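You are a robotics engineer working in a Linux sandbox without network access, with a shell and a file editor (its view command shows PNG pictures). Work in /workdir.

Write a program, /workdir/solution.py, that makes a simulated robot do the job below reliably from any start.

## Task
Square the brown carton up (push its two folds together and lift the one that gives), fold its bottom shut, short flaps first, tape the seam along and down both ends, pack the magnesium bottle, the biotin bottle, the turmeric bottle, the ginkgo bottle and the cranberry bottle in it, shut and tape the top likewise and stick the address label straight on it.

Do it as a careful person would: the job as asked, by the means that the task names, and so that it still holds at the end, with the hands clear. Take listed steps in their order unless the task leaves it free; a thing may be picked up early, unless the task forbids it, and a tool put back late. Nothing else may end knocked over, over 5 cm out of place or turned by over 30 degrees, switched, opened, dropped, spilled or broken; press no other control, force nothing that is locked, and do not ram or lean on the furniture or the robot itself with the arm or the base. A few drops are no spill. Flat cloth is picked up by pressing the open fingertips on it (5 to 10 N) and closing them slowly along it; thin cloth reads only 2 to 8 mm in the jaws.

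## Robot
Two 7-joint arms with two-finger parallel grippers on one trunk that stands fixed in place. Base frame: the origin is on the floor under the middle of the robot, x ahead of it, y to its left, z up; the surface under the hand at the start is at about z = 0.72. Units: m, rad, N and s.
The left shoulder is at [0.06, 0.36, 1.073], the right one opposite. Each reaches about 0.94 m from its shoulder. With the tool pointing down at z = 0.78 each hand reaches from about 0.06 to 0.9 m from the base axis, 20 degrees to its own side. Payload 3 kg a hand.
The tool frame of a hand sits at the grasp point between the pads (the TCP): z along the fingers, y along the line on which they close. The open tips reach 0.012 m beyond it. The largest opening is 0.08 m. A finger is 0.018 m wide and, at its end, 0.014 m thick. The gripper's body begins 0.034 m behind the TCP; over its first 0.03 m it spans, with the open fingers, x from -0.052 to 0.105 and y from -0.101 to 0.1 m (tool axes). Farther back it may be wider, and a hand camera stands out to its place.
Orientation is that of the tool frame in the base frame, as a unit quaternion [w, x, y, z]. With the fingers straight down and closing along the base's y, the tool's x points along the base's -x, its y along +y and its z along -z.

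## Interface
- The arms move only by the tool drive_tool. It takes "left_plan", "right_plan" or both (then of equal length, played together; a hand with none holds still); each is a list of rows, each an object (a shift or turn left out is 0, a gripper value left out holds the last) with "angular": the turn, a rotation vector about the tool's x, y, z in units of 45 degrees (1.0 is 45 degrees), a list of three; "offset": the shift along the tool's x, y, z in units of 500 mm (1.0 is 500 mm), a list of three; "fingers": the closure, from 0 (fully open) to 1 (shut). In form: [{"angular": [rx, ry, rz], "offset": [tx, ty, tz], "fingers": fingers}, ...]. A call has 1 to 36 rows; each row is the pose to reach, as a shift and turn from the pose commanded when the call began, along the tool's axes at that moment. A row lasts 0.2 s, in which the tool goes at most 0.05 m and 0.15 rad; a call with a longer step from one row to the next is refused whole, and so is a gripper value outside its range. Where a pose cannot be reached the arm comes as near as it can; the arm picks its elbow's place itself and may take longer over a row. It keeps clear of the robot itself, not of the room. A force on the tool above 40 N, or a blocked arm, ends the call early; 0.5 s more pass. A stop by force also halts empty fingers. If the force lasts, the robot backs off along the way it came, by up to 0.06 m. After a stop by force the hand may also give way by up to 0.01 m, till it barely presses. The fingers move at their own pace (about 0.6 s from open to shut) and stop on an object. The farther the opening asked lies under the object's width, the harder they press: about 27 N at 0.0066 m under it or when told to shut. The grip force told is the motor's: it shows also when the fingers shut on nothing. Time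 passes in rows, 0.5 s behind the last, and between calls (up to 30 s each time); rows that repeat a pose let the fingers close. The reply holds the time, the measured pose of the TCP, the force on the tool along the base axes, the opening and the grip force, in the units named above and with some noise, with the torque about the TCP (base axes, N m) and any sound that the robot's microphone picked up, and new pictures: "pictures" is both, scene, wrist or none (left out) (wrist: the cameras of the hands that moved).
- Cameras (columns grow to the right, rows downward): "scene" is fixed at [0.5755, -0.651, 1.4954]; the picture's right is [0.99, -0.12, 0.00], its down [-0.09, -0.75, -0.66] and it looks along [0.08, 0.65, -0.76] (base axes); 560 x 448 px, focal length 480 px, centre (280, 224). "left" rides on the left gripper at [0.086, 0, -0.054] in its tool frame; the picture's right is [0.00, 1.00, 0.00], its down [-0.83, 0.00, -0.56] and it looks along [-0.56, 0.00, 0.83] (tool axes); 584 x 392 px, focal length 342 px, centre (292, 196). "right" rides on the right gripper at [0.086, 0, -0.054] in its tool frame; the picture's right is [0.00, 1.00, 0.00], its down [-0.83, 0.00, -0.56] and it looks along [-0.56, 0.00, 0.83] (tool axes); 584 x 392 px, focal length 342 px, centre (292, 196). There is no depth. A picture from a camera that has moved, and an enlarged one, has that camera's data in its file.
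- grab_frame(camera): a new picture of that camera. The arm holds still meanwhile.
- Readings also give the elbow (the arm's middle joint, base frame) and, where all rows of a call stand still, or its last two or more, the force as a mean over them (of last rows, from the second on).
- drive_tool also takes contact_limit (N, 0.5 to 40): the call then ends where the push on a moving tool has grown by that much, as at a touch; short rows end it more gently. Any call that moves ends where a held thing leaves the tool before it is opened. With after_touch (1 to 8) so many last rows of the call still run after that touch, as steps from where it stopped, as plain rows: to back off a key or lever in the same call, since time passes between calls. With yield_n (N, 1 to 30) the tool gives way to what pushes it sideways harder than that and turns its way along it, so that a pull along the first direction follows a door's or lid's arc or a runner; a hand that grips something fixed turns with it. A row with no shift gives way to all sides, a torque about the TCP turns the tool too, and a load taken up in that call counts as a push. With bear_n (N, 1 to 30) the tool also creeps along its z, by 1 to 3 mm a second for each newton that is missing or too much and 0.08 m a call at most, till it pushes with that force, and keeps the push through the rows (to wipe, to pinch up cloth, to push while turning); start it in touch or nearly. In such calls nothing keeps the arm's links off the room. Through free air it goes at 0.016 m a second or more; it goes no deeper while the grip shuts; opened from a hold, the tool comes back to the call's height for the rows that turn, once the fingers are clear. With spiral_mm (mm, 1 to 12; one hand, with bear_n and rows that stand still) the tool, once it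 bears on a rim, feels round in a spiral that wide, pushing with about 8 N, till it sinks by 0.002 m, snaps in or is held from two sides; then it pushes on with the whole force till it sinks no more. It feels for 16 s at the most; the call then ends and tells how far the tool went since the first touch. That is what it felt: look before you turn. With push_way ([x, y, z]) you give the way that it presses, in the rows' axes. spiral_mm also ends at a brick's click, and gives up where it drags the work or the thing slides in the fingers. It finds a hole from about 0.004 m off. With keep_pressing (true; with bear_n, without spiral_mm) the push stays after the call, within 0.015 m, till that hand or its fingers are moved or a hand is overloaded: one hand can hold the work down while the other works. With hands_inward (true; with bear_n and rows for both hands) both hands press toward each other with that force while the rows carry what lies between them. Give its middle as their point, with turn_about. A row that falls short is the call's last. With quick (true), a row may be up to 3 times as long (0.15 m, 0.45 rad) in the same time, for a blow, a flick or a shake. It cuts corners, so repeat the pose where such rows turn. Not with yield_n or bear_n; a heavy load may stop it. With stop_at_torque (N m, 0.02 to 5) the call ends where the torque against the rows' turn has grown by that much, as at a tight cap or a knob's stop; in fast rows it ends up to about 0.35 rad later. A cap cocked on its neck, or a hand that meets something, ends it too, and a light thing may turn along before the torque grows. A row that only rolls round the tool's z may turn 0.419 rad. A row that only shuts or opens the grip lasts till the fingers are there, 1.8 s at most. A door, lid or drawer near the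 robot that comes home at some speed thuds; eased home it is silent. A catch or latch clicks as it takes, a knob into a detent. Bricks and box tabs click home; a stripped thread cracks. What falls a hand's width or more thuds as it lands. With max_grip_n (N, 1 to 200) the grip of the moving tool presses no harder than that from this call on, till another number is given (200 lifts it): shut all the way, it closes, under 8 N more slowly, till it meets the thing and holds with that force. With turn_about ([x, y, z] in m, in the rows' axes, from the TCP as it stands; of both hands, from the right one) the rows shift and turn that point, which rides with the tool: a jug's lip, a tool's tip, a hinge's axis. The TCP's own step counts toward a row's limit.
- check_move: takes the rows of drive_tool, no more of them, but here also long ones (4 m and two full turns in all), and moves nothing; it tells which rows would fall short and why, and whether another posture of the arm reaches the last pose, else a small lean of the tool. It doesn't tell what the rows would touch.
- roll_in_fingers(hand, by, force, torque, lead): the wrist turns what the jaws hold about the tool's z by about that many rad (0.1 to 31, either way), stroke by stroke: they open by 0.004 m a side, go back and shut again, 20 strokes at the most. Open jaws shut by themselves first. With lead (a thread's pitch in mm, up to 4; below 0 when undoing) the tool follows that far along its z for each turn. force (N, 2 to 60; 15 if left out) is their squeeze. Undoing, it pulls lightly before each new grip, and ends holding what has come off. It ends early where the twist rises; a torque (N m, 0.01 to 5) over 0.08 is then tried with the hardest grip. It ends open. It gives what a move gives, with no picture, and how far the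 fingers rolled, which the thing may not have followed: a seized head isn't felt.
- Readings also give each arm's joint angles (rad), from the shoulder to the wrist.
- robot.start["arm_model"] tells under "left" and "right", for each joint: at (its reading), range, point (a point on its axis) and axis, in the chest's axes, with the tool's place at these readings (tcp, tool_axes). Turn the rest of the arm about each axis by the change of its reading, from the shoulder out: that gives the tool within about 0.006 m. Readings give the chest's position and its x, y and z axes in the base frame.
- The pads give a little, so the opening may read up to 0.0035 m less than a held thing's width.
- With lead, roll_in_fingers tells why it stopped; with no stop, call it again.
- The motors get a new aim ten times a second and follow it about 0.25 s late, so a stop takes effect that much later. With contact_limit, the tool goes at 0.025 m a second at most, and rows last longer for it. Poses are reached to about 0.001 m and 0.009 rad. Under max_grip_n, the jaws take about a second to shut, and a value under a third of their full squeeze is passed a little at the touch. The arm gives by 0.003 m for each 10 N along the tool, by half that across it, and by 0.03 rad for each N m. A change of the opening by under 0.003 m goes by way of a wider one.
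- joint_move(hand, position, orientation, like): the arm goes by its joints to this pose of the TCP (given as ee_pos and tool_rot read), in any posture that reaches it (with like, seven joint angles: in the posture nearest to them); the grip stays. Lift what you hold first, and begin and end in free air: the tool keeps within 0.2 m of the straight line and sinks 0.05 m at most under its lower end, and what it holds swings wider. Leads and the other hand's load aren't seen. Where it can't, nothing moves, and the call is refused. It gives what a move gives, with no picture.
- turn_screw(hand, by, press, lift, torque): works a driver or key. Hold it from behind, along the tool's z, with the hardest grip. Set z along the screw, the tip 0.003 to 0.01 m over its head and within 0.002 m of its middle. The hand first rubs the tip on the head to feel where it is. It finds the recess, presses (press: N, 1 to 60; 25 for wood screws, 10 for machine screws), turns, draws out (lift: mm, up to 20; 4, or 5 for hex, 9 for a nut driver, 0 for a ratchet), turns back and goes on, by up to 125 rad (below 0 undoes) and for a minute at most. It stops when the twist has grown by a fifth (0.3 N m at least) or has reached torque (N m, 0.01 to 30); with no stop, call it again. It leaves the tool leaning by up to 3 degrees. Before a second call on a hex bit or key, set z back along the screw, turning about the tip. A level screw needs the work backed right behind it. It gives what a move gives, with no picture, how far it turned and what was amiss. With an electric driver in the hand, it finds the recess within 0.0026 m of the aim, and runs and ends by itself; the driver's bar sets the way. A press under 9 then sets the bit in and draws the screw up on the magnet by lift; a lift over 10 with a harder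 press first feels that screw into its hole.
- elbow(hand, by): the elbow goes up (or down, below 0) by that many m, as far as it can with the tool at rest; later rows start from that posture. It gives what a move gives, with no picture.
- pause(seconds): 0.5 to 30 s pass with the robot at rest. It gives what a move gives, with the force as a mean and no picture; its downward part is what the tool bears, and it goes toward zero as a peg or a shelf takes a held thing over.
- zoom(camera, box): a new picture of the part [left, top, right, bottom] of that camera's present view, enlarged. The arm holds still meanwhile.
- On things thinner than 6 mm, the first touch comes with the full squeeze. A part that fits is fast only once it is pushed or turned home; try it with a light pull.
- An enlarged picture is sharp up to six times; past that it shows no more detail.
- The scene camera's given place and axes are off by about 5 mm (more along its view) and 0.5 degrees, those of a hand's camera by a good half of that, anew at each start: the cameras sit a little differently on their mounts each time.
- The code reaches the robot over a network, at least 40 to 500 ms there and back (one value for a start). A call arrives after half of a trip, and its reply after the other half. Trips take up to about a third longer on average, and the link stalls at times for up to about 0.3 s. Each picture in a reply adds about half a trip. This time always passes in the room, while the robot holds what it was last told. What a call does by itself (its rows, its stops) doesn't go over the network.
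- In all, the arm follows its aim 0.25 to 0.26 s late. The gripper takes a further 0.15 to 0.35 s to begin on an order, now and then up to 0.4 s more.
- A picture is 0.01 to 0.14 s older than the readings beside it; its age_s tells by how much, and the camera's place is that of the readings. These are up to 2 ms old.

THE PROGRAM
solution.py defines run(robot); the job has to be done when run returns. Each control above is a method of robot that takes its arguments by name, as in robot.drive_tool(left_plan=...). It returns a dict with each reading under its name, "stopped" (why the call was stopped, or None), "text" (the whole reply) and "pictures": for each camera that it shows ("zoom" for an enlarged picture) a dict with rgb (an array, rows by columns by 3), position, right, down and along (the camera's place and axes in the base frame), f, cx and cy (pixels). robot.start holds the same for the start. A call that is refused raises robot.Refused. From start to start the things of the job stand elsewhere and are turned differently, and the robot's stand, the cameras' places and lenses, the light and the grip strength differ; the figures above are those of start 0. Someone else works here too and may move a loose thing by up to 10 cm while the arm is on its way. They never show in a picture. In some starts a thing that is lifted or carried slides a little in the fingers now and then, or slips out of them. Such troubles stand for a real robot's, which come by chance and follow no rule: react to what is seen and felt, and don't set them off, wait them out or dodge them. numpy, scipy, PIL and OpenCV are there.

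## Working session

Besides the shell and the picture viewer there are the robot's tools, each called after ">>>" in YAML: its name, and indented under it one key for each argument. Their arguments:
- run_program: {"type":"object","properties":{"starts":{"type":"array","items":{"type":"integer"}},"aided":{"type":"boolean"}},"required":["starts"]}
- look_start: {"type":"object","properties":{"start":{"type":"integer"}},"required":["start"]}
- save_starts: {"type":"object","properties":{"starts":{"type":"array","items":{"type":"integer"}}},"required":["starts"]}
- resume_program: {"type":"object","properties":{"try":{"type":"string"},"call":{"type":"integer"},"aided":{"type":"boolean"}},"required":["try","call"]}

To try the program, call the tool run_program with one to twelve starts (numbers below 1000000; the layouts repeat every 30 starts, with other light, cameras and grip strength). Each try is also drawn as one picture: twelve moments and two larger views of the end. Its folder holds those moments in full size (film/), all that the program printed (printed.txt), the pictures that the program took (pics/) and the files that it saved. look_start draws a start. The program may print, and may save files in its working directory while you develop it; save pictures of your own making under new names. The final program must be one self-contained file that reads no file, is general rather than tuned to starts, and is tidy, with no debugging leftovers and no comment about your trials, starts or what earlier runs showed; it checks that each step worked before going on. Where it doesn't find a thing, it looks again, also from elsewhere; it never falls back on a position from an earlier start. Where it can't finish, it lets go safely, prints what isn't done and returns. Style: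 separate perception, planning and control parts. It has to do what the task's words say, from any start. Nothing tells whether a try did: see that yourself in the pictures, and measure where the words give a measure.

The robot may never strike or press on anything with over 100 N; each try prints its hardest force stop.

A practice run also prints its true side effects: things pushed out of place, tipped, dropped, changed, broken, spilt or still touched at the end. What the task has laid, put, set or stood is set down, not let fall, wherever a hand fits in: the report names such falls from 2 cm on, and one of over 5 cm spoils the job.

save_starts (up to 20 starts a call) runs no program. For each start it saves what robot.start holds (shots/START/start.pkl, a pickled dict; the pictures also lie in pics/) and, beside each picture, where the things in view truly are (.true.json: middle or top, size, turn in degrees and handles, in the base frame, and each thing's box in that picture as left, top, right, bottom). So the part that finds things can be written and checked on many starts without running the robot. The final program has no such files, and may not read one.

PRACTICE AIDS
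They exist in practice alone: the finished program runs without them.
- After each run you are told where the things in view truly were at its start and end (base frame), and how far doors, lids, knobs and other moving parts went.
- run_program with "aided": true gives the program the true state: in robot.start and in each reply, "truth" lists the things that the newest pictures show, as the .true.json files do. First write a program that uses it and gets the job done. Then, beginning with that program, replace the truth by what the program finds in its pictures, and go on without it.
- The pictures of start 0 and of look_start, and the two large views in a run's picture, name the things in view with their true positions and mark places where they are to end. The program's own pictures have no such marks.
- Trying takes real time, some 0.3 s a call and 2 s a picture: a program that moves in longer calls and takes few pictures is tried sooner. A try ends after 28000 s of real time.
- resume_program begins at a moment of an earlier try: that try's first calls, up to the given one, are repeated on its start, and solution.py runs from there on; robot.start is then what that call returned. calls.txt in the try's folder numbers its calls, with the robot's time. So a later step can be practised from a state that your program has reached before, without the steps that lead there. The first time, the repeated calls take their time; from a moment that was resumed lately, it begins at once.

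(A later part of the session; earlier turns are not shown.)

```bash
cd /workdir; wc -l dev/src/*.py; cat /tmp/t3.py; ls runs | tail -30
```

```text
   106 dev/src/00_base.py
   145 dev/src/10_things.py
   454 dev/src/15_perception.py
   563 dev/src/20_planning.py
   181 dev/src/30_control.py
   938 dev/src/40_job.py
  2387 total
exec(open('/tmp/scan0.py').read())
print(POSTURES['from the side'])
s=Job(None); s.table_edge=.544; s.label=dict(x=.925,y=.22,yaw=0.,z=.795)
s.carton=new_carton(UPSIDE_DOWN,.646,-.123,0,88,left=42.,right=48.,far=88.,near=88.); home=dict(x=.729,y=-.437,yaw=11.,overturned=False)
ob=s.obstacles(None,s.carton); a=ARM['right']
def run(way,q):
    q=np.array(q,float); q,e=a.ik(way[0].p,way[0].R,q,n=80,centre=.02); q0=q.round(1); m=9
    for i,p in enumerate(dense(way)):
        q,e=a.ik(p.p,p.R,q,n=12,centre=.02); mm=np.minimum(q-a.lim[:,0],a.lim[:,1]-q)
        if e>.004: return 'FAIL j%d at %d'%(mm.argmin()+1,i),q0,q.round(1)
        m=min(m,mm.min())
    return 'ok %.2f'%m,q0,q.round(1)
for g in (dict(x=.975,y=-.18,yaw=-94,overturned=True),dict(x=.84,y=-.03,yaw=-70,overturned=False),dict(x=.9,y=-.1,yaw=-90,overturned=False),dict(x=.85,y=-.25,yaw=90,overturned=False),dict(x=.77,y=-.43,yaw=-115,overturned=True),dict(x=.75,y=-.33,yaw=170,overturned=True)):
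    gs=sliding_grips(g,home,ob)
    if gs: print('slide',[round(wrist_turn('right',p.R)) for p in gs],run([gs[0].at_height(1.08),gs[0],gs[1]],joints_for('right','down',gs[0].R))); continue
    t=gun_touch(g,ob)
    if not t: print('none',g); continue
    goal=vec(.75,-.467,0); x,y,_=t.p
    way=[t._replace(p=goal).at_height(1.08),t._replace(p=goal).at_height(.9),t._replace(p=vec(min(x,.86),goal[1],.86)),t.at_height(.86),t]+[Pose(vec(*p,t.p[2]),t.R) for p in (vec(min(x,.87),y-.03),vec(.85,goal[1]+.08),goal[:2])]
    print('touch',t.p.round(3),t.R[:,2].round(2))
    for po in ('forward','from the side'): print('   ',po,run(way,POSTURES[po]['right']))
g={**home,'overturned':True}; gr=handle_grip(g,-.138,0); print(wrist_turn('right',gr.R),[round(wrist_turn('right',p.R)) for p in turning_over(gr)])
print(run([gr.at_height(1.08),gr]+turning_over(gr),joints_for('right','down',gr.R)))
082_start126
082_start127
082_start128
082_start129
082_start130
083_start121
083_start123
083_start131
083_start132
083_start150
083_start151
083_start152
083_start153
083_start154
083_start155
083_start156
083_start157
084_start155
085_start155
086_start155
087_start0
087_start1
087_start2
087_start3
087_start4
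087_start5
087_start6
087_start7
087_start8
087_start9
```

```bash
cd /workdir; cat dev/src/20_planning.py
```

```text
# ======================================================================================== planning
# These functions only compute poses of the hands. Most work in a frame of the carton.

HIGH, CARRY_HEIGHT, CARTON_FLOOR = 1.12, 0.95, TABLE + 0.0075
SHOULDER = {hand: vec(0.06, 0.36 * SIDE[hand]) for hand in HANDS}
SHOULDER_HEIGHT, STRETCH = 1.073, 0.795
CAMERA_IN_TOOL = Pose(vec(0.086, 0, -0.054), axes(vec(-0.56, 0, 0.83), Y))
ROLLER_IN_TOOL, ROLLER_RADIUS = vec(-0.1725, -0.031, 0.003), 0.012

# Arm postures, as joint angles, for the kinds of work.
POSTURES = {
    "down": {"left": (0.3, 0.4, 0.2, 1.8, 0.0, 1.0, 0.5), "right": (0.0, 0.5, 0.0, 1.7, 0.0, 1.0, 0.0)},
    "from the side": {"left": (0.08, 0.46, 0.17, 1.82, 1.38, 1.12, 0.94), "right": (-0.65, 0.51, 0.53, 1.82, 0.99, 1.34, 0.93)},
    "against the sides": {"left": (0.04, 0.66, 0.41, 1.99, 1.78, 0.97, 0.0), "right": (-0.67, 0.64, 0.63, 2.17, 1.27, 1.1, 0.07)},
    "across": {"left": (0.46, 0.77, 0.43, 1.27, -0.32, 1.17, -0.66), "right": (-0.3, 0.7, 0.3, 1.6, 0.2, 1.0, -1.5)},
    "level pinch": {"left": (1.13, 1.08, 0.05, 1.74, -1.98, 1.49, 1.27)},
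    "upright pinch": {"left": (0.86, 0.77, 0.08, 1.86, -2.18, 1.31, -0.45)},
    "forward": {"left": (0.04, 0.8, 0.24, 1.6, -2.0, 0.4, 0.4), "right": (0.0, 0.9, 0.0, 1.4, 1.5, 0.5, -2.0)},
    "looking back": {"left": (0.5, 0.1, 0.3, 1.9, -0.2, 1.0, 0.5), "right": (-0.1, 0.6, 0.5, 1.4, -0.5, 1.0, -2.6)},
}


def wrist_turn(hand, R):
    """How far the last joint turns a hand that points down into this orientation; the two arms are mirror images."""
    return wrap(SIDE[hand] * np.degrees(np.arctan2(-R[0, 1], R[1, 1])) + 70) - 70


def half_turn(hand, start, end):
    """The hand's orientation halfway through its turn about the vertical, going round the way that the wrist can."""
    return turn(Z, SIDE[hand] * (wrist_turn(hand, end) - wrist_turn(hand, start)) / 2) @ start


def joints_for(hand, posture, R):
    """The joint angles of a posture; pointing down, the last joint follows the hand's turn, short of its nearer stop."""
    *arm, wrist = POSTURES[posture][hand]
    return [*arm, float(min(wrist + np.radians(wrist_turn(hand, R)), 0.5)) if posture == "down" else wrist]


def wrist_from_shoulder(hand, pose):
    return pose.point(-0.21 * Z) - vec(*SHOULDER[hand], SHOULDER_HEIGHT)


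def within_stretch(hand, pose):
    """The pose, drawn level toward the shoulder if the arm would have to be nearly straight for it."""
    wrist = wrist_from_shoulder(hand, pose)
    beyond = np.hypot(*wrist[:2]) - np.sqrt((STRETCH - 0.015) ** 2 - wrist[2] ** 2)
    return pose.moved(-max(beyond, 0) * unit(wrist * (X + Y)))


def pointing(heading, dip):
    """Fingers level at this heading, then dipped; the hand's camera is on top, and ahead once they point down."""
    return turn(Z, heading) @ turn(Y, dip) @ axes(X, Z)


def from_side(hand, dip):
    return pointing(-90 * SIDE[hand], dip)


def tip_at(point, R, gap=None, edge=0.0):
    """The pose that puts the fingers' end at a point: its edge on the camera's side (1) or the other one (-1)."""
    return Pose(point - R @ vec(0.009 * edge, 0, 0.012), R, gap)


def looking(eye, target):
    """The pose in which the hand's camera is at eye and looks at the target, with the fingers beyond it."""
    along = unit(target - eye)
    return (Pose(eye, axes(along, np.cross(Z, along))) @ CAMERA_IN_TOOL.inverse()).opened(0.08)


def carton_viewpoints(carton, wide):
    middle = carton_frame(carton).p
    back, out = (0.18, 0.33) if wide else (0.22, 0.22)
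    height = (1.19 if carton["stance"] == UPSIDE_DOWN else 1.15) + 0.04 * wide
    return {hand: looking(vec(middle[0] - back, middle[1] + out * SIDE[hand], height), middle) for hand in HANDS}


def side_viewpoint(hand, carton):
    middle = carton_frame(carton).p
    return looking(vec(0.44, middle[1] + 0.38 * SIDE[hand], 1.16), middle)


def seam_viewpoints(carton):
    """From where the right camera sees the seam with its far end, and the left one with its near end."""
    rim = rim_frame(carton)
    return {"right": rim @ Pose(vec(0.17, -0.025, 0.12), pointing(0, 72), 0.08),
            "left": looking(rim.point(vec(-0.27, 0.1, 0.24)), rim.point(vec(-0.03, 0, -0.02)))}


def viewpoints(hand, place):
    """Two poses from which a hand's camera looks at a place, more from its own side than from the carton's."""
    target = vec(place["x"], place["y"], place.get("floor", TABLE))
    return [looking(vec(min(target[0] - 0.22, 0.64), target[1] + SIDE[hand] * aside, 1.1), target) for aside in (0.14, -0.04)]


def within(frame, path):
    return [frame @ pose for pose in path]


def half_turned(carton):
    """The same standing carton, described from its other end."""
    flaps = dict(zip(FLAPS, (carton[name] for name in FLAPS[2:] + FLAPS[:2])))
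    return {**carton, **flaps, "yaw": wrap(carton["yaw"] + 180)}


def astray(thing, goal, reach, angle):
    return distance(thing, goal) > reach or abs(wrap(thing["yaw"] - goal["yaw"])) > angle


def carry_frames(carton, goal, lift=0.0, count=12):
    """Frames of the carton on its way to the goal frame, its lowest corner so far above the table."""
    start = carton_frame(carton)
    corners, spin = start.local(np.vstack(carton_shape(carton))), rotation_between(start.R, goal.R)
    frames = []
    for k in np.linspace(0, 1, count + 1):
        frame = Pose(start.p + k * (goal.p - start.p), start.R @ Rotation.from_rotvec(k * spin).as_matrix())
        frames.append(frame.moved((TABLE + lift - frame.point(corners)[:, 2].min()) * Z))
    return frames + [goal]


def flap_pinch(carton, goal):
    """In the carton's frame: the left hand pinching the more upright long flap, to slide the carton to the goal."""
    name = "left" if abs(carton["left"]) < abs(carton["right"]) + 10 else "right"
    out, z = on_flap(carton[name], 0.059, SIDE_WALL, 0)
    midway = carton["yaw"] + wrap(goal["yaw"] - carton["yaw"]) / 2
    heading = min((0, 180), key=lambda turned: abs(wrap(turned + midway - 80)))
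    return Pose(vec(0, SIDE[name] * out, WALL / 2 + z), pointing(heading, 90), 0.03)


# ------------------------------------------------------------------------------- room on the table

# How far, and by how many degrees, the open carton may stand off its spot.
SEATED = 0.022, 6


def flat_spot(table_edge, bottles):
    """Where the flat carton is squared up: its bottom flaps out over the table's edge, clear of the bottles."""
    x = table_edge + 0.083
    nearest = min([place["y"] for place in bottles.values() if place["x"] < x + 0.17], default=1.0)
    return {"x": x, "y": min(-0.1, nearest - 0.215), "yaw": 0.0}


def standing_spot(table_edge, bottles, stance, folded):
    """Where the squared carton stands: across for folding its bottom in, lengthwise for all that follows."""
    nearest = min([place["y"] for place in bottles.values() if place["x"] < table_edge + 0.24], default=1.0)
    y = min(-0.122, nearest - 0.19)
    if stance == UPRIGHT:
        return {"x": table_edge + 0.083, "y": y, "yaw": 0.0}
    return {"x": table_edge + 0.112, "y": y, "yaw": 0.0} if folded else {"x": table_edge + 0.134, "y": y, "yaw": -90.0}


def packing_spot(table_edge, aside=False):
    """Where the open carton is packed, or where it stands aside to make room for the hand at a bottle."""
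    return {"x": table_edge + 0.083 + 0.02 * aside, "y": -0.125 - 0.11 * aside, "yaw": 0.0}


def rim_hold(hand):
    """In the rim's frame: two fingertips on the hinge of a spread long flap."""
    return tip_at(vec(0, 0.069 * SIDE[hand], 0), from_side(hand, 40), 0.06, -1)


def bottle_floors(table_edge, label, carton):
    """Where a bottle may rest within the left arm's stretch: on the table, clear of feeder and carton, or on a spread flap."""
    table = (MAP[..., 0] > table_edge) & (np.linalg.norm(MAP[..., :2] - SHOULDER["left"], axis=2) < 0.94)
    if label:
        x, y, _ = np.moveaxis(place_of(label).local(MAP), 2, 0)
        table &= (x < -0.045) | (np.abs(y) > 0.065)
    if carton["stance"] != UPRIGHT:
        return {TABLE: table}
    x, y, _ = np.moveaxis(place_of(carton).local(MAP), 2, 0)
    return {TABLE: table & ((np.abs(x) > 0.115) | (y > 0.085)),
            lid_frame(carton).p[2]: (np.abs(x) < 0.11) & (y > 0.07) & (y < 0.16)}


def out_of_reach(place):
    """Whether a bottle is too far off to be packed from there."""
    return np.linalg.norm(vec(place["x"], place["y"]) - SHOULDER["left"]) > 0.81


def by_the_flap(place, carton):
    """Whether a bottle is so near the spread left flap, or under it, that the hand cannot come straight down on it."""
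    x, y, _ = place_of(carton).local(place_of(place).p)
    return abs(x) < 0.15 and y < 0.182


def in_the_way(place):
    """Whether a bottle is where the carton will be handled, or out of reach."""
    return place["y"] < 0.06 or out_of_reach(place)


def bottle_spot(others, bare, table_edge, near):
    """A place on the bare table, to the left of the carton, that is well away from the other bottles."""
    x, y = MAP[..., 0], MAP[..., 1]
    apart = np.min([np.hypot(x - place["x"], y - place["y"]) for place in others] + [np.full(x.shape, 0.08)], axis=0)
    fitting = (x > table_edge + 0.045) & (x < 0.78) & (y > 0.11) & (y < 0.28)
    off = np.hypot(x - np.clip(near["x"], table_edge + 0.12, 0.75), y - np.clip(near["y"], 0.14, 0.24))
    place, _ = best_place((fitting * (0.1 + apart + 0.05 * bare - 0.2 * off))[None])
    return standing_at(place["x"], place["y"])


def gun_spot(gun, carton, goal):
    """The nearest place at which the tape gun is clear of the flat carton's way and of the fingers at its fold."""
    outline = np.vstack([ring(GUN_ROLL_RADIUS, GUN_ROLL, 24), patch((-0.155, 0), (0.0, 0.0))]) @ np.eye(2, 3)
    frames = [place_of({name: carton[name] + k * (goal[name] - carton[name]) for name in goal}) for k in (0.4, 0.6, 0.8, 1)]

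    def clear(place):
        for frame in frames:
            x, y, _ = frame.local(place_of(place).point(outline)).T
            if np.any((np.abs(x) < 0.14) & (y > -0.265) | (np.abs(x) < 0.04) & (y > -0.3)):
                return False
        return True

    shifts = sorted(patch((0, 0.08), (-0.08, 0), 0.005), key=np.linalg.norm)
    places = [{**gun, "x": gun["x"] + dx, "y": gun["y"] + dy} for dx, dy in shifts]
    return next((place for place in places if clear(place)), places[-1])


# ------------------------------------------------------------------------------------ squaring up
# In the place of the lying carton: the middle of the wall on the table, z from the table's top.

def left_fold_pose(y, z, lean):
    return tip_at(vec(0, y, z), pointing(-90, 90 - lean), 0.0, 1)


def right_fold_pose(y, z, lean):
    return tip_at(vec(0, y, z), pointing(90, 90 - lean), 0.0, 1)


def folds_at(corner, left_fold, force):
    """The fingertips at both folds with the carton opened so far, squeezing with about this force."""
    lean = np.interp(corner, (20, 50), (7, 28))
    height = max(0.0037, 0.018 * sin(lean) + 0.0015)
    left = left_fold - 0.5 * (height - 0.0037) * cos(corner) / sin(corner) - 0.0006 * force
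    right = left_fold - LENGTH - WIDTH * cos(corner) + 0.0006 * force
    return left_fold_pose(left, height, lean), right_fold_pose(right, 0.0075 + WIDTH * sin(corner), 10)


def overbend_pose(corner):
    """The right fingertip on the rising wall."""
    radius, sag = np.interp(corner, (90, 110), (WIDTH, 0.135)), np.interp(corner, (90, 110), (0.015, 0))
    return right_fold_pose(-LENGTH / 2 - radius * cos(corner) - CARD * sin(corner),
                           CARD + radius * sin(corner) - CARD * cos(corner) - sag, 0)


LYING_PINCH = Pose(vec(-0.112, -0.034, 0.002), axes(X, Y))


# --------------------------------------------------------------------------------------- the flaps
# In the rim's frame.

def on_flap(angle, radius, wall, proud=CARD):
    """How far out from the middle and how high a point of a flap's outer face is."""
    return wall - radius * sin(angle) + proud * cos(angle), radius * cos(angle) + proud * sin(angle)


def pinch_fold(hand, deep):
    """Fold a short flap down with one finger and, holding it, draw the far long flap over it with the other.

    The carton stands across, and the frame's x points to that long flap. The light carton stays where it is because
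    the long flap is squeezed toward the finger that presses. A deep fold needs the flap to lean inward already.
    Gives the ways in, down, shut and out.
    """
    side = SIDE[hand]
    inset = 0.092 if deep else 0.056

    def pose(out, z, roll=30, gap=0.08):
        R = turn(Y, -roll) @ from_side(hand, 14)
        return tip_at(vec(SIDE_WALL - inset, side * out, z), R, gap, -1).moved((gap / 2 + 0.014) * vec(cos(roll), 0, sin(roll)))

    arc = [on_flap(angle, 0.033, END_WALL) for angle in np.linspace(0, 90, 10)]
    out, low = END_WALL - 0.033, -0.0095
    if deep:
        stages = [(30, 0.076), (30, 0.072), (30, 0.068), (30, 0.064), (30, 0.06), (29, 0.056), (28, 0.052), (26, 0.048),
                  (24, 0.044)] + [(roll, 0.04) for roll in range(21, -1, -3)]
    else:
        stages = [(30, gap) for gap in np.arange(0.076, 0.015, -0.004)]
    shut = [pose(out, low, *stage) for stage in stages + stages[-2:2:-1]]
    return ([pose(arc[0][0] + back, arc[0][1] - SHORT_DROP) for back in (0.05, 0.015)],
            [pose(y, z - SHORT_DROP) for y, z in arc] + [pose(out, low)], shut,
            [pose(out, 0.008, gap=0.064), pose(END_WALL + 0.04, 0.008, gap=0.064)])


def long_flap_push(hand, angle):
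    """Both fingertips of a hand against a standing long flap."""
    out, z = on_flap(angle, 0.048, SIDE_WALL)
    return tip_at(vec(0, SIDE[hand] * (out + 0.018 * max(0, sin(30 - angle))), z), from_side(hand, 30), 0.07, -1)


def long_flap_spread(hand, angle):
    """The shut fingers inside a long flap that is bent outward so far."""
    side = SIDE[hand]
    R = pointing(90 * side, 90 + np.interp(angle, (40, 70), (15, 0)))
    return tip_at(vec(0, side * (WIDTH / 2 + 0.058 * sin(angle)), 0.058 * cos(angle)), R, 0.0, np.clip((90 - angle) / 17, -1, 1))


def long_flap_lift(hand, angle, x, gap):
    """The fingertips under a long flap that lies spread, and behind it as it is brought up and over."""
    R = from_side(hand, np.interp(angle, (-90, 0, 60), (20, 25, 35)))
    normal = vec(0, SIDE[hand] * cos(angle), sin(angle))
    out, z = on_flap(angle, 0.055, SIDE_WALL, CARD + 0.009 * abs(R[:, 0] @ normal))
    return tip_at(vec(x, SIDE[hand] * out, z), R, gap)


def short_flap_push(hand, end, angle, gap, radius):
    """The hand's finger behind the short flap at the far (1) or near (-1) end."""
    out, z = on_flap(angle, np.interp(angle, (30, 90), (0.06, radius)), END_WALL)
    return tip_at(vec(end * out + max(gap / 2, 0.014), SIDE[hand] * 0.04, z - SHORT_DROP), from_side(hand, 40), gap, -1)


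def seam_hold(x, y, z):
    """The left hand astride the seam, a finger on each long flap."""
    return tip_at(vec(x, y, z), pointing(180, 110), 0.08, 1)


def seam_sweep(angle):
    """The left hand bringing the left long flap down with its left finger, to end astride the seam."""
    out, z = on_flap(angle, np.interp(angle, (0, 90), (0.055, 0.037)), SIDE_WALL)
    return seam_hold(-0.05, out - 0.04, z)


def side_hold(z):
    """The left hand on the left long flap, out of the tape's way."""
    return tip_at(vec(0, 0.058, z), from_side("left", 25), 0.08, -1)


def side_squeeze(hand, clearance):
    """In the frame of the carton upside down: fingertips on a long wall, placed for tipping it over."""
    point = vec(-0.06, SIDE[hand] * (WIDTH / 2 + CARD + clearance), 0.029)
    return tip_at(point, turn(Y, -40) @ from_side(hand, 12), 0.04, 1)


# ------------------------------------------------------------------------------------------ taping
# In the frame of the lid's middle, seen in its plane of x and z.

def gun_pose(x, z, slant, yaw=0.0):
    """The roller at this point, the gun hanging straight down or slanted with its handle toward the robot."""
    R = turn(Z, yaw) @ turn(Y, -slant) @ np.column_stack([Z, X, Y])
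    return Pose(vec(x, 0, z) - R @ ROLLER_IN_TOOL, R)


def way_to_hang(lid, station):
    """In the base frame: the gun is turned and tipped on its way to the station, its roller always low over the table."""
    return [Pose(vec(0.72, lid.p[1] - 0.28, TABLE + 0.085), pointing(90, 90)),
            Pose(vec(station.p[0], lid.p[1] - 0.2, TABLE + 0.2), pointing(90, 40)), station]


class TapePoint(NamedTuple):
    """The roller's middle, the direction (from x toward z) in which the carton bears it, the gun's slant, the force."""
    x: float
    z: float
    bearing: float
    slant: float
    force: float

    @property
    def normal(self):
        return vec(cos(self.bearing), 0, sin(self.bearing))

    @property
    def give(self):
        """How far the arm yields there for each newton."""
        lever = np.linalg.norm(np.cross(gun_pose(0, 0, self.slant).p, self.normal))
        return 0.00025 + 0.022 * lever ** 2


def tape_path():
    """Up the far wall; round onto the seam; along the seam, clear of the ledge at its end, and down the near wall."""
    end, r, k, clear = LENGTH / 2 + CARD, ROLLER_RADIUS, 0.004, 0.006

    def corner(x, radius, bearings, slant, force):
        return [TapePoint(x + radius * cos(b), -k + radius * sin(b), b, slant, force) for b in bearings]

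    up = [TapePoint(end + r, z, 0, 0, 5.5) for z in (-0.048, -0.048, -0.04, -0.03, -0.02, -0.011)]
    onto = (corner(end - k, r + k, (2, 20, 40, 60, 80), 0, 5.5)
            + [TapePoint(x, r, 90, 0, 7) for x in (0.098, 0.09, 0.075, 0.06, 0.045)])
    along = ([TapePoint(x, r, 90, np.interp(-x, (-0.045, 0.09), (0, 70)), 7) for x in np.linspace(0.045, -0.1, 9)]
             + corner(k - end, r + k + clear, (110, 135, 160), 74, 0) + [TapePoint(-end - r - clear, -0.01, 180, 76, 0)]
             + [TapePoint(-end - r, z, 180, 76, 6) for z in (-0.01, -0.015, -0.022, -0.03, -0.04, -0.05)])
    return up, onto, along


# ------------------------------------------------------------------------------- bottles and label

# Places in the carton, in the order in which they are tried; five are enough unless a bottle has fallen in.
CORNERS = [(-0.05, -0.028), (-0.05, 0.029), (0.05, -0.029), (0.05, 0.029)]
PLACES_INSIDE = [(0.0, 0.0), *CORNERS, *((x, y) for x in (0.015, 0.05, -0.015, -0.05) for y in (0.0, 0.032, -0.032))]


def packing_hand(x):
    """The hand's turn and lean for a place so far along the carton, to keep clear of the standing short flaps."""
    return (-45, DOWN) if x == 0 else (0 if x > 0 else -180, turn(Y, -8) @ DOWN)


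def packing_pose(bottle, carton, x, y):
    yaw, held = packing_hand(x)
    return (rim_frame(carton) @ Pose(vec(x, y, 0), turn(Z, yaw) @ held)).at_height(CARTON_FLOOR + bottle.height - 0.001)


def inside_viewpoints(carton):
    rim = rim_frame(carton)
    return [looking(rim.point(vec(-0.07, aside, 0.27)), rim.point(-0.04 * Z)) for aside in (-0.045, 0.035)]


def cap_grip(bottle, place, R):
    return Pose(vec(place["x"], place["y"], place["floor"] + bottle.height - 0.001), R)


def reaching(place):
    """How the left hand is turned to take a bottle from above; for a far one it points outward, camera up."""
    dx, dy = vec(place["x"], place["y"]) - SHOULDER["left"]
    distance = np.hypot(dx, dy)
    if distance < 0.78:
        return DOWN
    return pointing(np.degrees(np.arctan2(dy, dx)), np.interp(distance, (0.78, 0.83, 0.87, 0.9, 0.94), (80, 68, 57, 46, 30)))


def packing_turn(place, yaw):
    """How much of its turn for the place in the carton the hand can make before it takes the bottle."""
    distance = np.linalg.norm(vec(place["x"], place["y"]) - SHOULDER["left"])
    return yaw if distance < 0.74 else max(yaw, -45)


RAISED_HEADING, RAISED_DIP = -105, 20

# The gripper's body, camera, wrist and half open fingers, each by two opposite corners in the tool's frame.
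GRIPPER = np.array([((-0.034, -0.102, -0.11), (0.034, 0.102, -0.034)), ((0.0, -0.04, -0.1), (0.105, 0.04, -0.034)),
                    ((-0.052, -0.052, -0.3), (0.052, 0.052, -0.034)), ((-0.009, -0.042, -0.034), (0.009, 0.042, 0.012))])


def cloud(shape):
    """Points scattered through the solids of a shape and under them: a hand that comes from above cannot be there."""
    random = np.random.default_rng(0)
    points = np.vstack([random.dirichlet(np.full(len(solid), 1.2 / len(solid)), 200) @ solid for solid in shape])
    return np.vstack([points, points - np.outer(random.random(len(points)) * (points[:, 2] - TABLE), Z)])


def room(hand, pose, points):
    """How far a gripper keeps from these points, from the table and from the ends of its arm's and wrist's ranges."""
    local = pose.local(points)[:, None]
    lowest = min(pose.point(block(*part.T))[:, 2].min() for part in GRIPPER)
    turnable = -190 < wrist_turn(hand, pose.R) < 76 - 100 * max(pose.R[0, 2], 0)
    slack = STRETCH - np.linalg.norm(wrist_from_shoulder(hand, pose)) if turnable else -1.0
    return min(np.maximum(GRIPPER[:, 0] - local, local - GRIPPER[:, 1]).max(2).min(), lowest - TABLE + 0.004, slack)


def roomiest(hand, poses, points):
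    """The hand's pose that keeps best clear of these points, if any does; the first of equals."""
    best = max(poses, key=lambda pose: min(room(hand, pose, points), 0.008), default=None)
    return best if best and room(hand, best, points) > -0.002 else None


def lying_grips(bottle, place, by_cap):
    """Grips on a lying bottle, the plainest first. One on its cap has the camera on that side, to end on top."""
    leans = [(0, 90 + RAISED_DIP)] if by_cap else [(heading, dip) for dip in (90, 75, 105, 60, 45) for heading in (180, 0)]
    along = bottle.height / 2 - 0.007 if by_cap else -0.008
    middle = place_of(place, place["floor"] + bottle.width / 2)
    return [middle @ Pose(vec(along, 0, 0.001 + 0.0003 * abs(roll)), turn(X, roll) @ pointing(*lean))
            for roll in (0, 10, -10, 20, -20) for lean in leans]


def raising_grips(bottle, place, obstacles):
    """Where to take a lying bottle by its cap, and where the hand has stood it up, if there is room for both."""
    ends = [Pose(vec(x, y, TABLE + bottle.height - 0.007), pointing(RAISED_HEADING, RAISED_DIP))
            for y in (0.12, 0.15, 0.19) for x in (0.68, 0.65, 0.72, 0.62)]
    grip = roomiest("left", lying_grips(bottle, place, True), obstacles)
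    end = grip and roomiest("left", ends, obstacles)
    return end and (grip, end)


def shifting_grips(bottle, place, grip, obstacles):
    """How to lay a bottle, held by this grip, where it can be stood up or at least turned: its new state and grip."""
    def from_above(pose):
        return pose is not None and pose.R[2, 2] < -0.9

    yaws = sorted((-135, 180, 120, 60), key=lambda yaw: abs(wrap(yaw - place["yaw"]))) if from_above(grip) else [place["yaw"]]
    for yaw in yaws:
        for x, y in sorted(patch((0.63, 0.73), (0.04, 0.2), 0.03), key=lambda spot: np.hypot(*(spot - (0.67, 0.12)))):
            goal = {"stance": LYING, "x": x, "y": y, "yaw": yaw, "floor": TABLE}
            end = bottle.frame(goal) @ bottle.frame(place).inverse() @ grip
            if np.hypot(*(obstacles[:, :2] - (x, y)).T).min() < 0.055 or room("left", end, obstacles) < 0.002:
                continue
            if raising_grips(bottle, goal, obstacles):
                return goal, end
            if not from_above(grip) and from_above(roomiest("left", lying_grips(bottle, goal, False), obstacles)):
                return goal, end
    return None


def raising_way(grip, end, height):
    """Carry the lying bottle at this height, turn it the way that the wrist's last joint allows, and tip it upright."""
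    swing = wrist_turn("left", end.R) - wrist_turn("left", grip.R)
    over = Pose(vec(end.p[0], end.p[1], height), pointing(RAISED_HEADING, 90 + RAISED_DIP))
    turning = [over._replace(R=turn(Z, -k * swing) @ over.R) for k in np.linspace(1, 0, 5)]
    tipping = [Pose(end.p, pointing(RAISED_HEADING, dip)).at_height(max(height, end.p[2] + 0.012))
               for dip in (90 + RAISED_DIP - 20, RAISED_DIP)]
    return [grip.moved(0.01 * Z), grip.moved(0.3 * (end.p - grip.p)).at_height(height), *turning, *tipping]


def handle_grip(gun, along, heading, roll=0):
    """The hand over the lying gun's handle, so far along it."""
    middle = gun_frame(gun).point(vec(along, GUN_GRIP.p[1], 0))
    return Pose(middle, turn(Z, gun["yaw"]) @ turn(X, roll) @ pointing(heading, 90)).at_height(TABLE + GUN_GRIP.p[2])


def sliding_grips(gun, goal, obstacles):
    """Where the right hand takes the fallen gun, and where it has slid it to the goal, turning as far as its wrist can."""
    def swing(grip):
        turned = wrist_turn("right", grip.R)
        return turned - np.clip(turned - wrap(goal["yaw"] - gun["yaw"]), -180, 55)

    grips = [handle_grip(gun, -0.065, heading, roll) for roll in (0, 15, -15) for heading in (180, 0)]
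    grip = roomiest("right", sorted(grips, key=lambda pose: -round(abs(swing(pose)))), obstacles)
    return grip and (grip, place_of({**goal, "yaw": gun["yaw"] + swing(grip)}) @ place_of(gun).inverse() @ grip)


def gun_touch(gun, obstacles):
    """The right fingertips on the roll or the roller of a gun that lies too far off for a grip, the forearm clear too."""
    def forearm_clear(pose):
        wrist = pose.point(-0.21 * Z)
        forearm = wrist - np.outer(np.linspace(0, 0.4, 12), wrist_from_shoulder("right", pose))
        return np.linalg.norm(obstacles[:, None] - forearm, axis=2).min() > 0.07

    tops = (gun_frame(gun).point(vec(*part, 0)) for part in (GUN_ROLL, GUN_GRIP.point(ROLLER_IN_TOOL)[:2]))
    touches = (tip_at(vec(x, y, TABLE + GUN_THICKNESS), pointing(heading, dip), 0.0, -1)
               for x, y, _ in tops for dip in (60, 45, 30) for heading in (30, 45, 15, 60, 75))
    return roomiest("right", filter(forearm_clear, touches), obstacles)


def turning_over(grip):
    """The gun, held by its handle's end, is lifted till it hangs, turned round, and laid down on its other side."""
    over = vec(0.83, grip.p[1], TABLE + 0.33)
    turning = [Pose(over - 0.1 * X, pointing(heading, 90)) for heading in (0, -60, -120, 180)]
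    laying = [Pose(over + vec(-back, 0, -down), pointing(180, dip))
              for back, down, dip in ((0, 0, 125), (0.07, 0.037, 125), (0.15, 0.058, 120), (0.24, 0.11, 110), (0.3, 0.2, 100), (0.32, 0.285, 90))]
    return [grip.moved(vec(0.03, 0, 0.17)), *turning, *laying]


def end_for_end(bottle, place):
    """The lying bottle with its band in the same place, and its cap at the other end."""
    x, y, _ = place_of(place).point(-0.18 * bottle.height * X)
    return {**place, "x": x, "y": y, "yaw": wrap(place["yaw"] + 180)}


def label_hand(dip):
    """Fingers pointing ahead and dipped, one above the other."""
    return axes(vec(cos(dip), 0, -sin(dip)), Y)


def label_pinch(label):
    """The pads close on the label's free end, in a plane through the line where it leaves the feeder."""
    R = label_hand(32)
    bend = vec(0.038 - LABEL_LENGTH / 2, 0, 0)
    return place_of(label, label["z"]) @ Pose(bend - 0.034 * R[:, 2], R, 0.05)


def label_lay(slope, dip):
    """In the lid's frame: the label's far end rests on the lid and the label rises from there to the fingers."""
    R = label_hand(dip)
    return Pose(vec(0.05 - 0.075 * cos(slope), -0.03, 0.075 * sin(slope)) - 0.034 * R[:, 2], R)



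LABEL_LAY = ((52, 32), (45, 34), (35, 37), (25, 40), (15, 44), (7, 48), (1, 48))
LABEL_PIN = tip_at(vec(0.035, -0.03, 0), pointing(0, 112), 0.0, 1)
```

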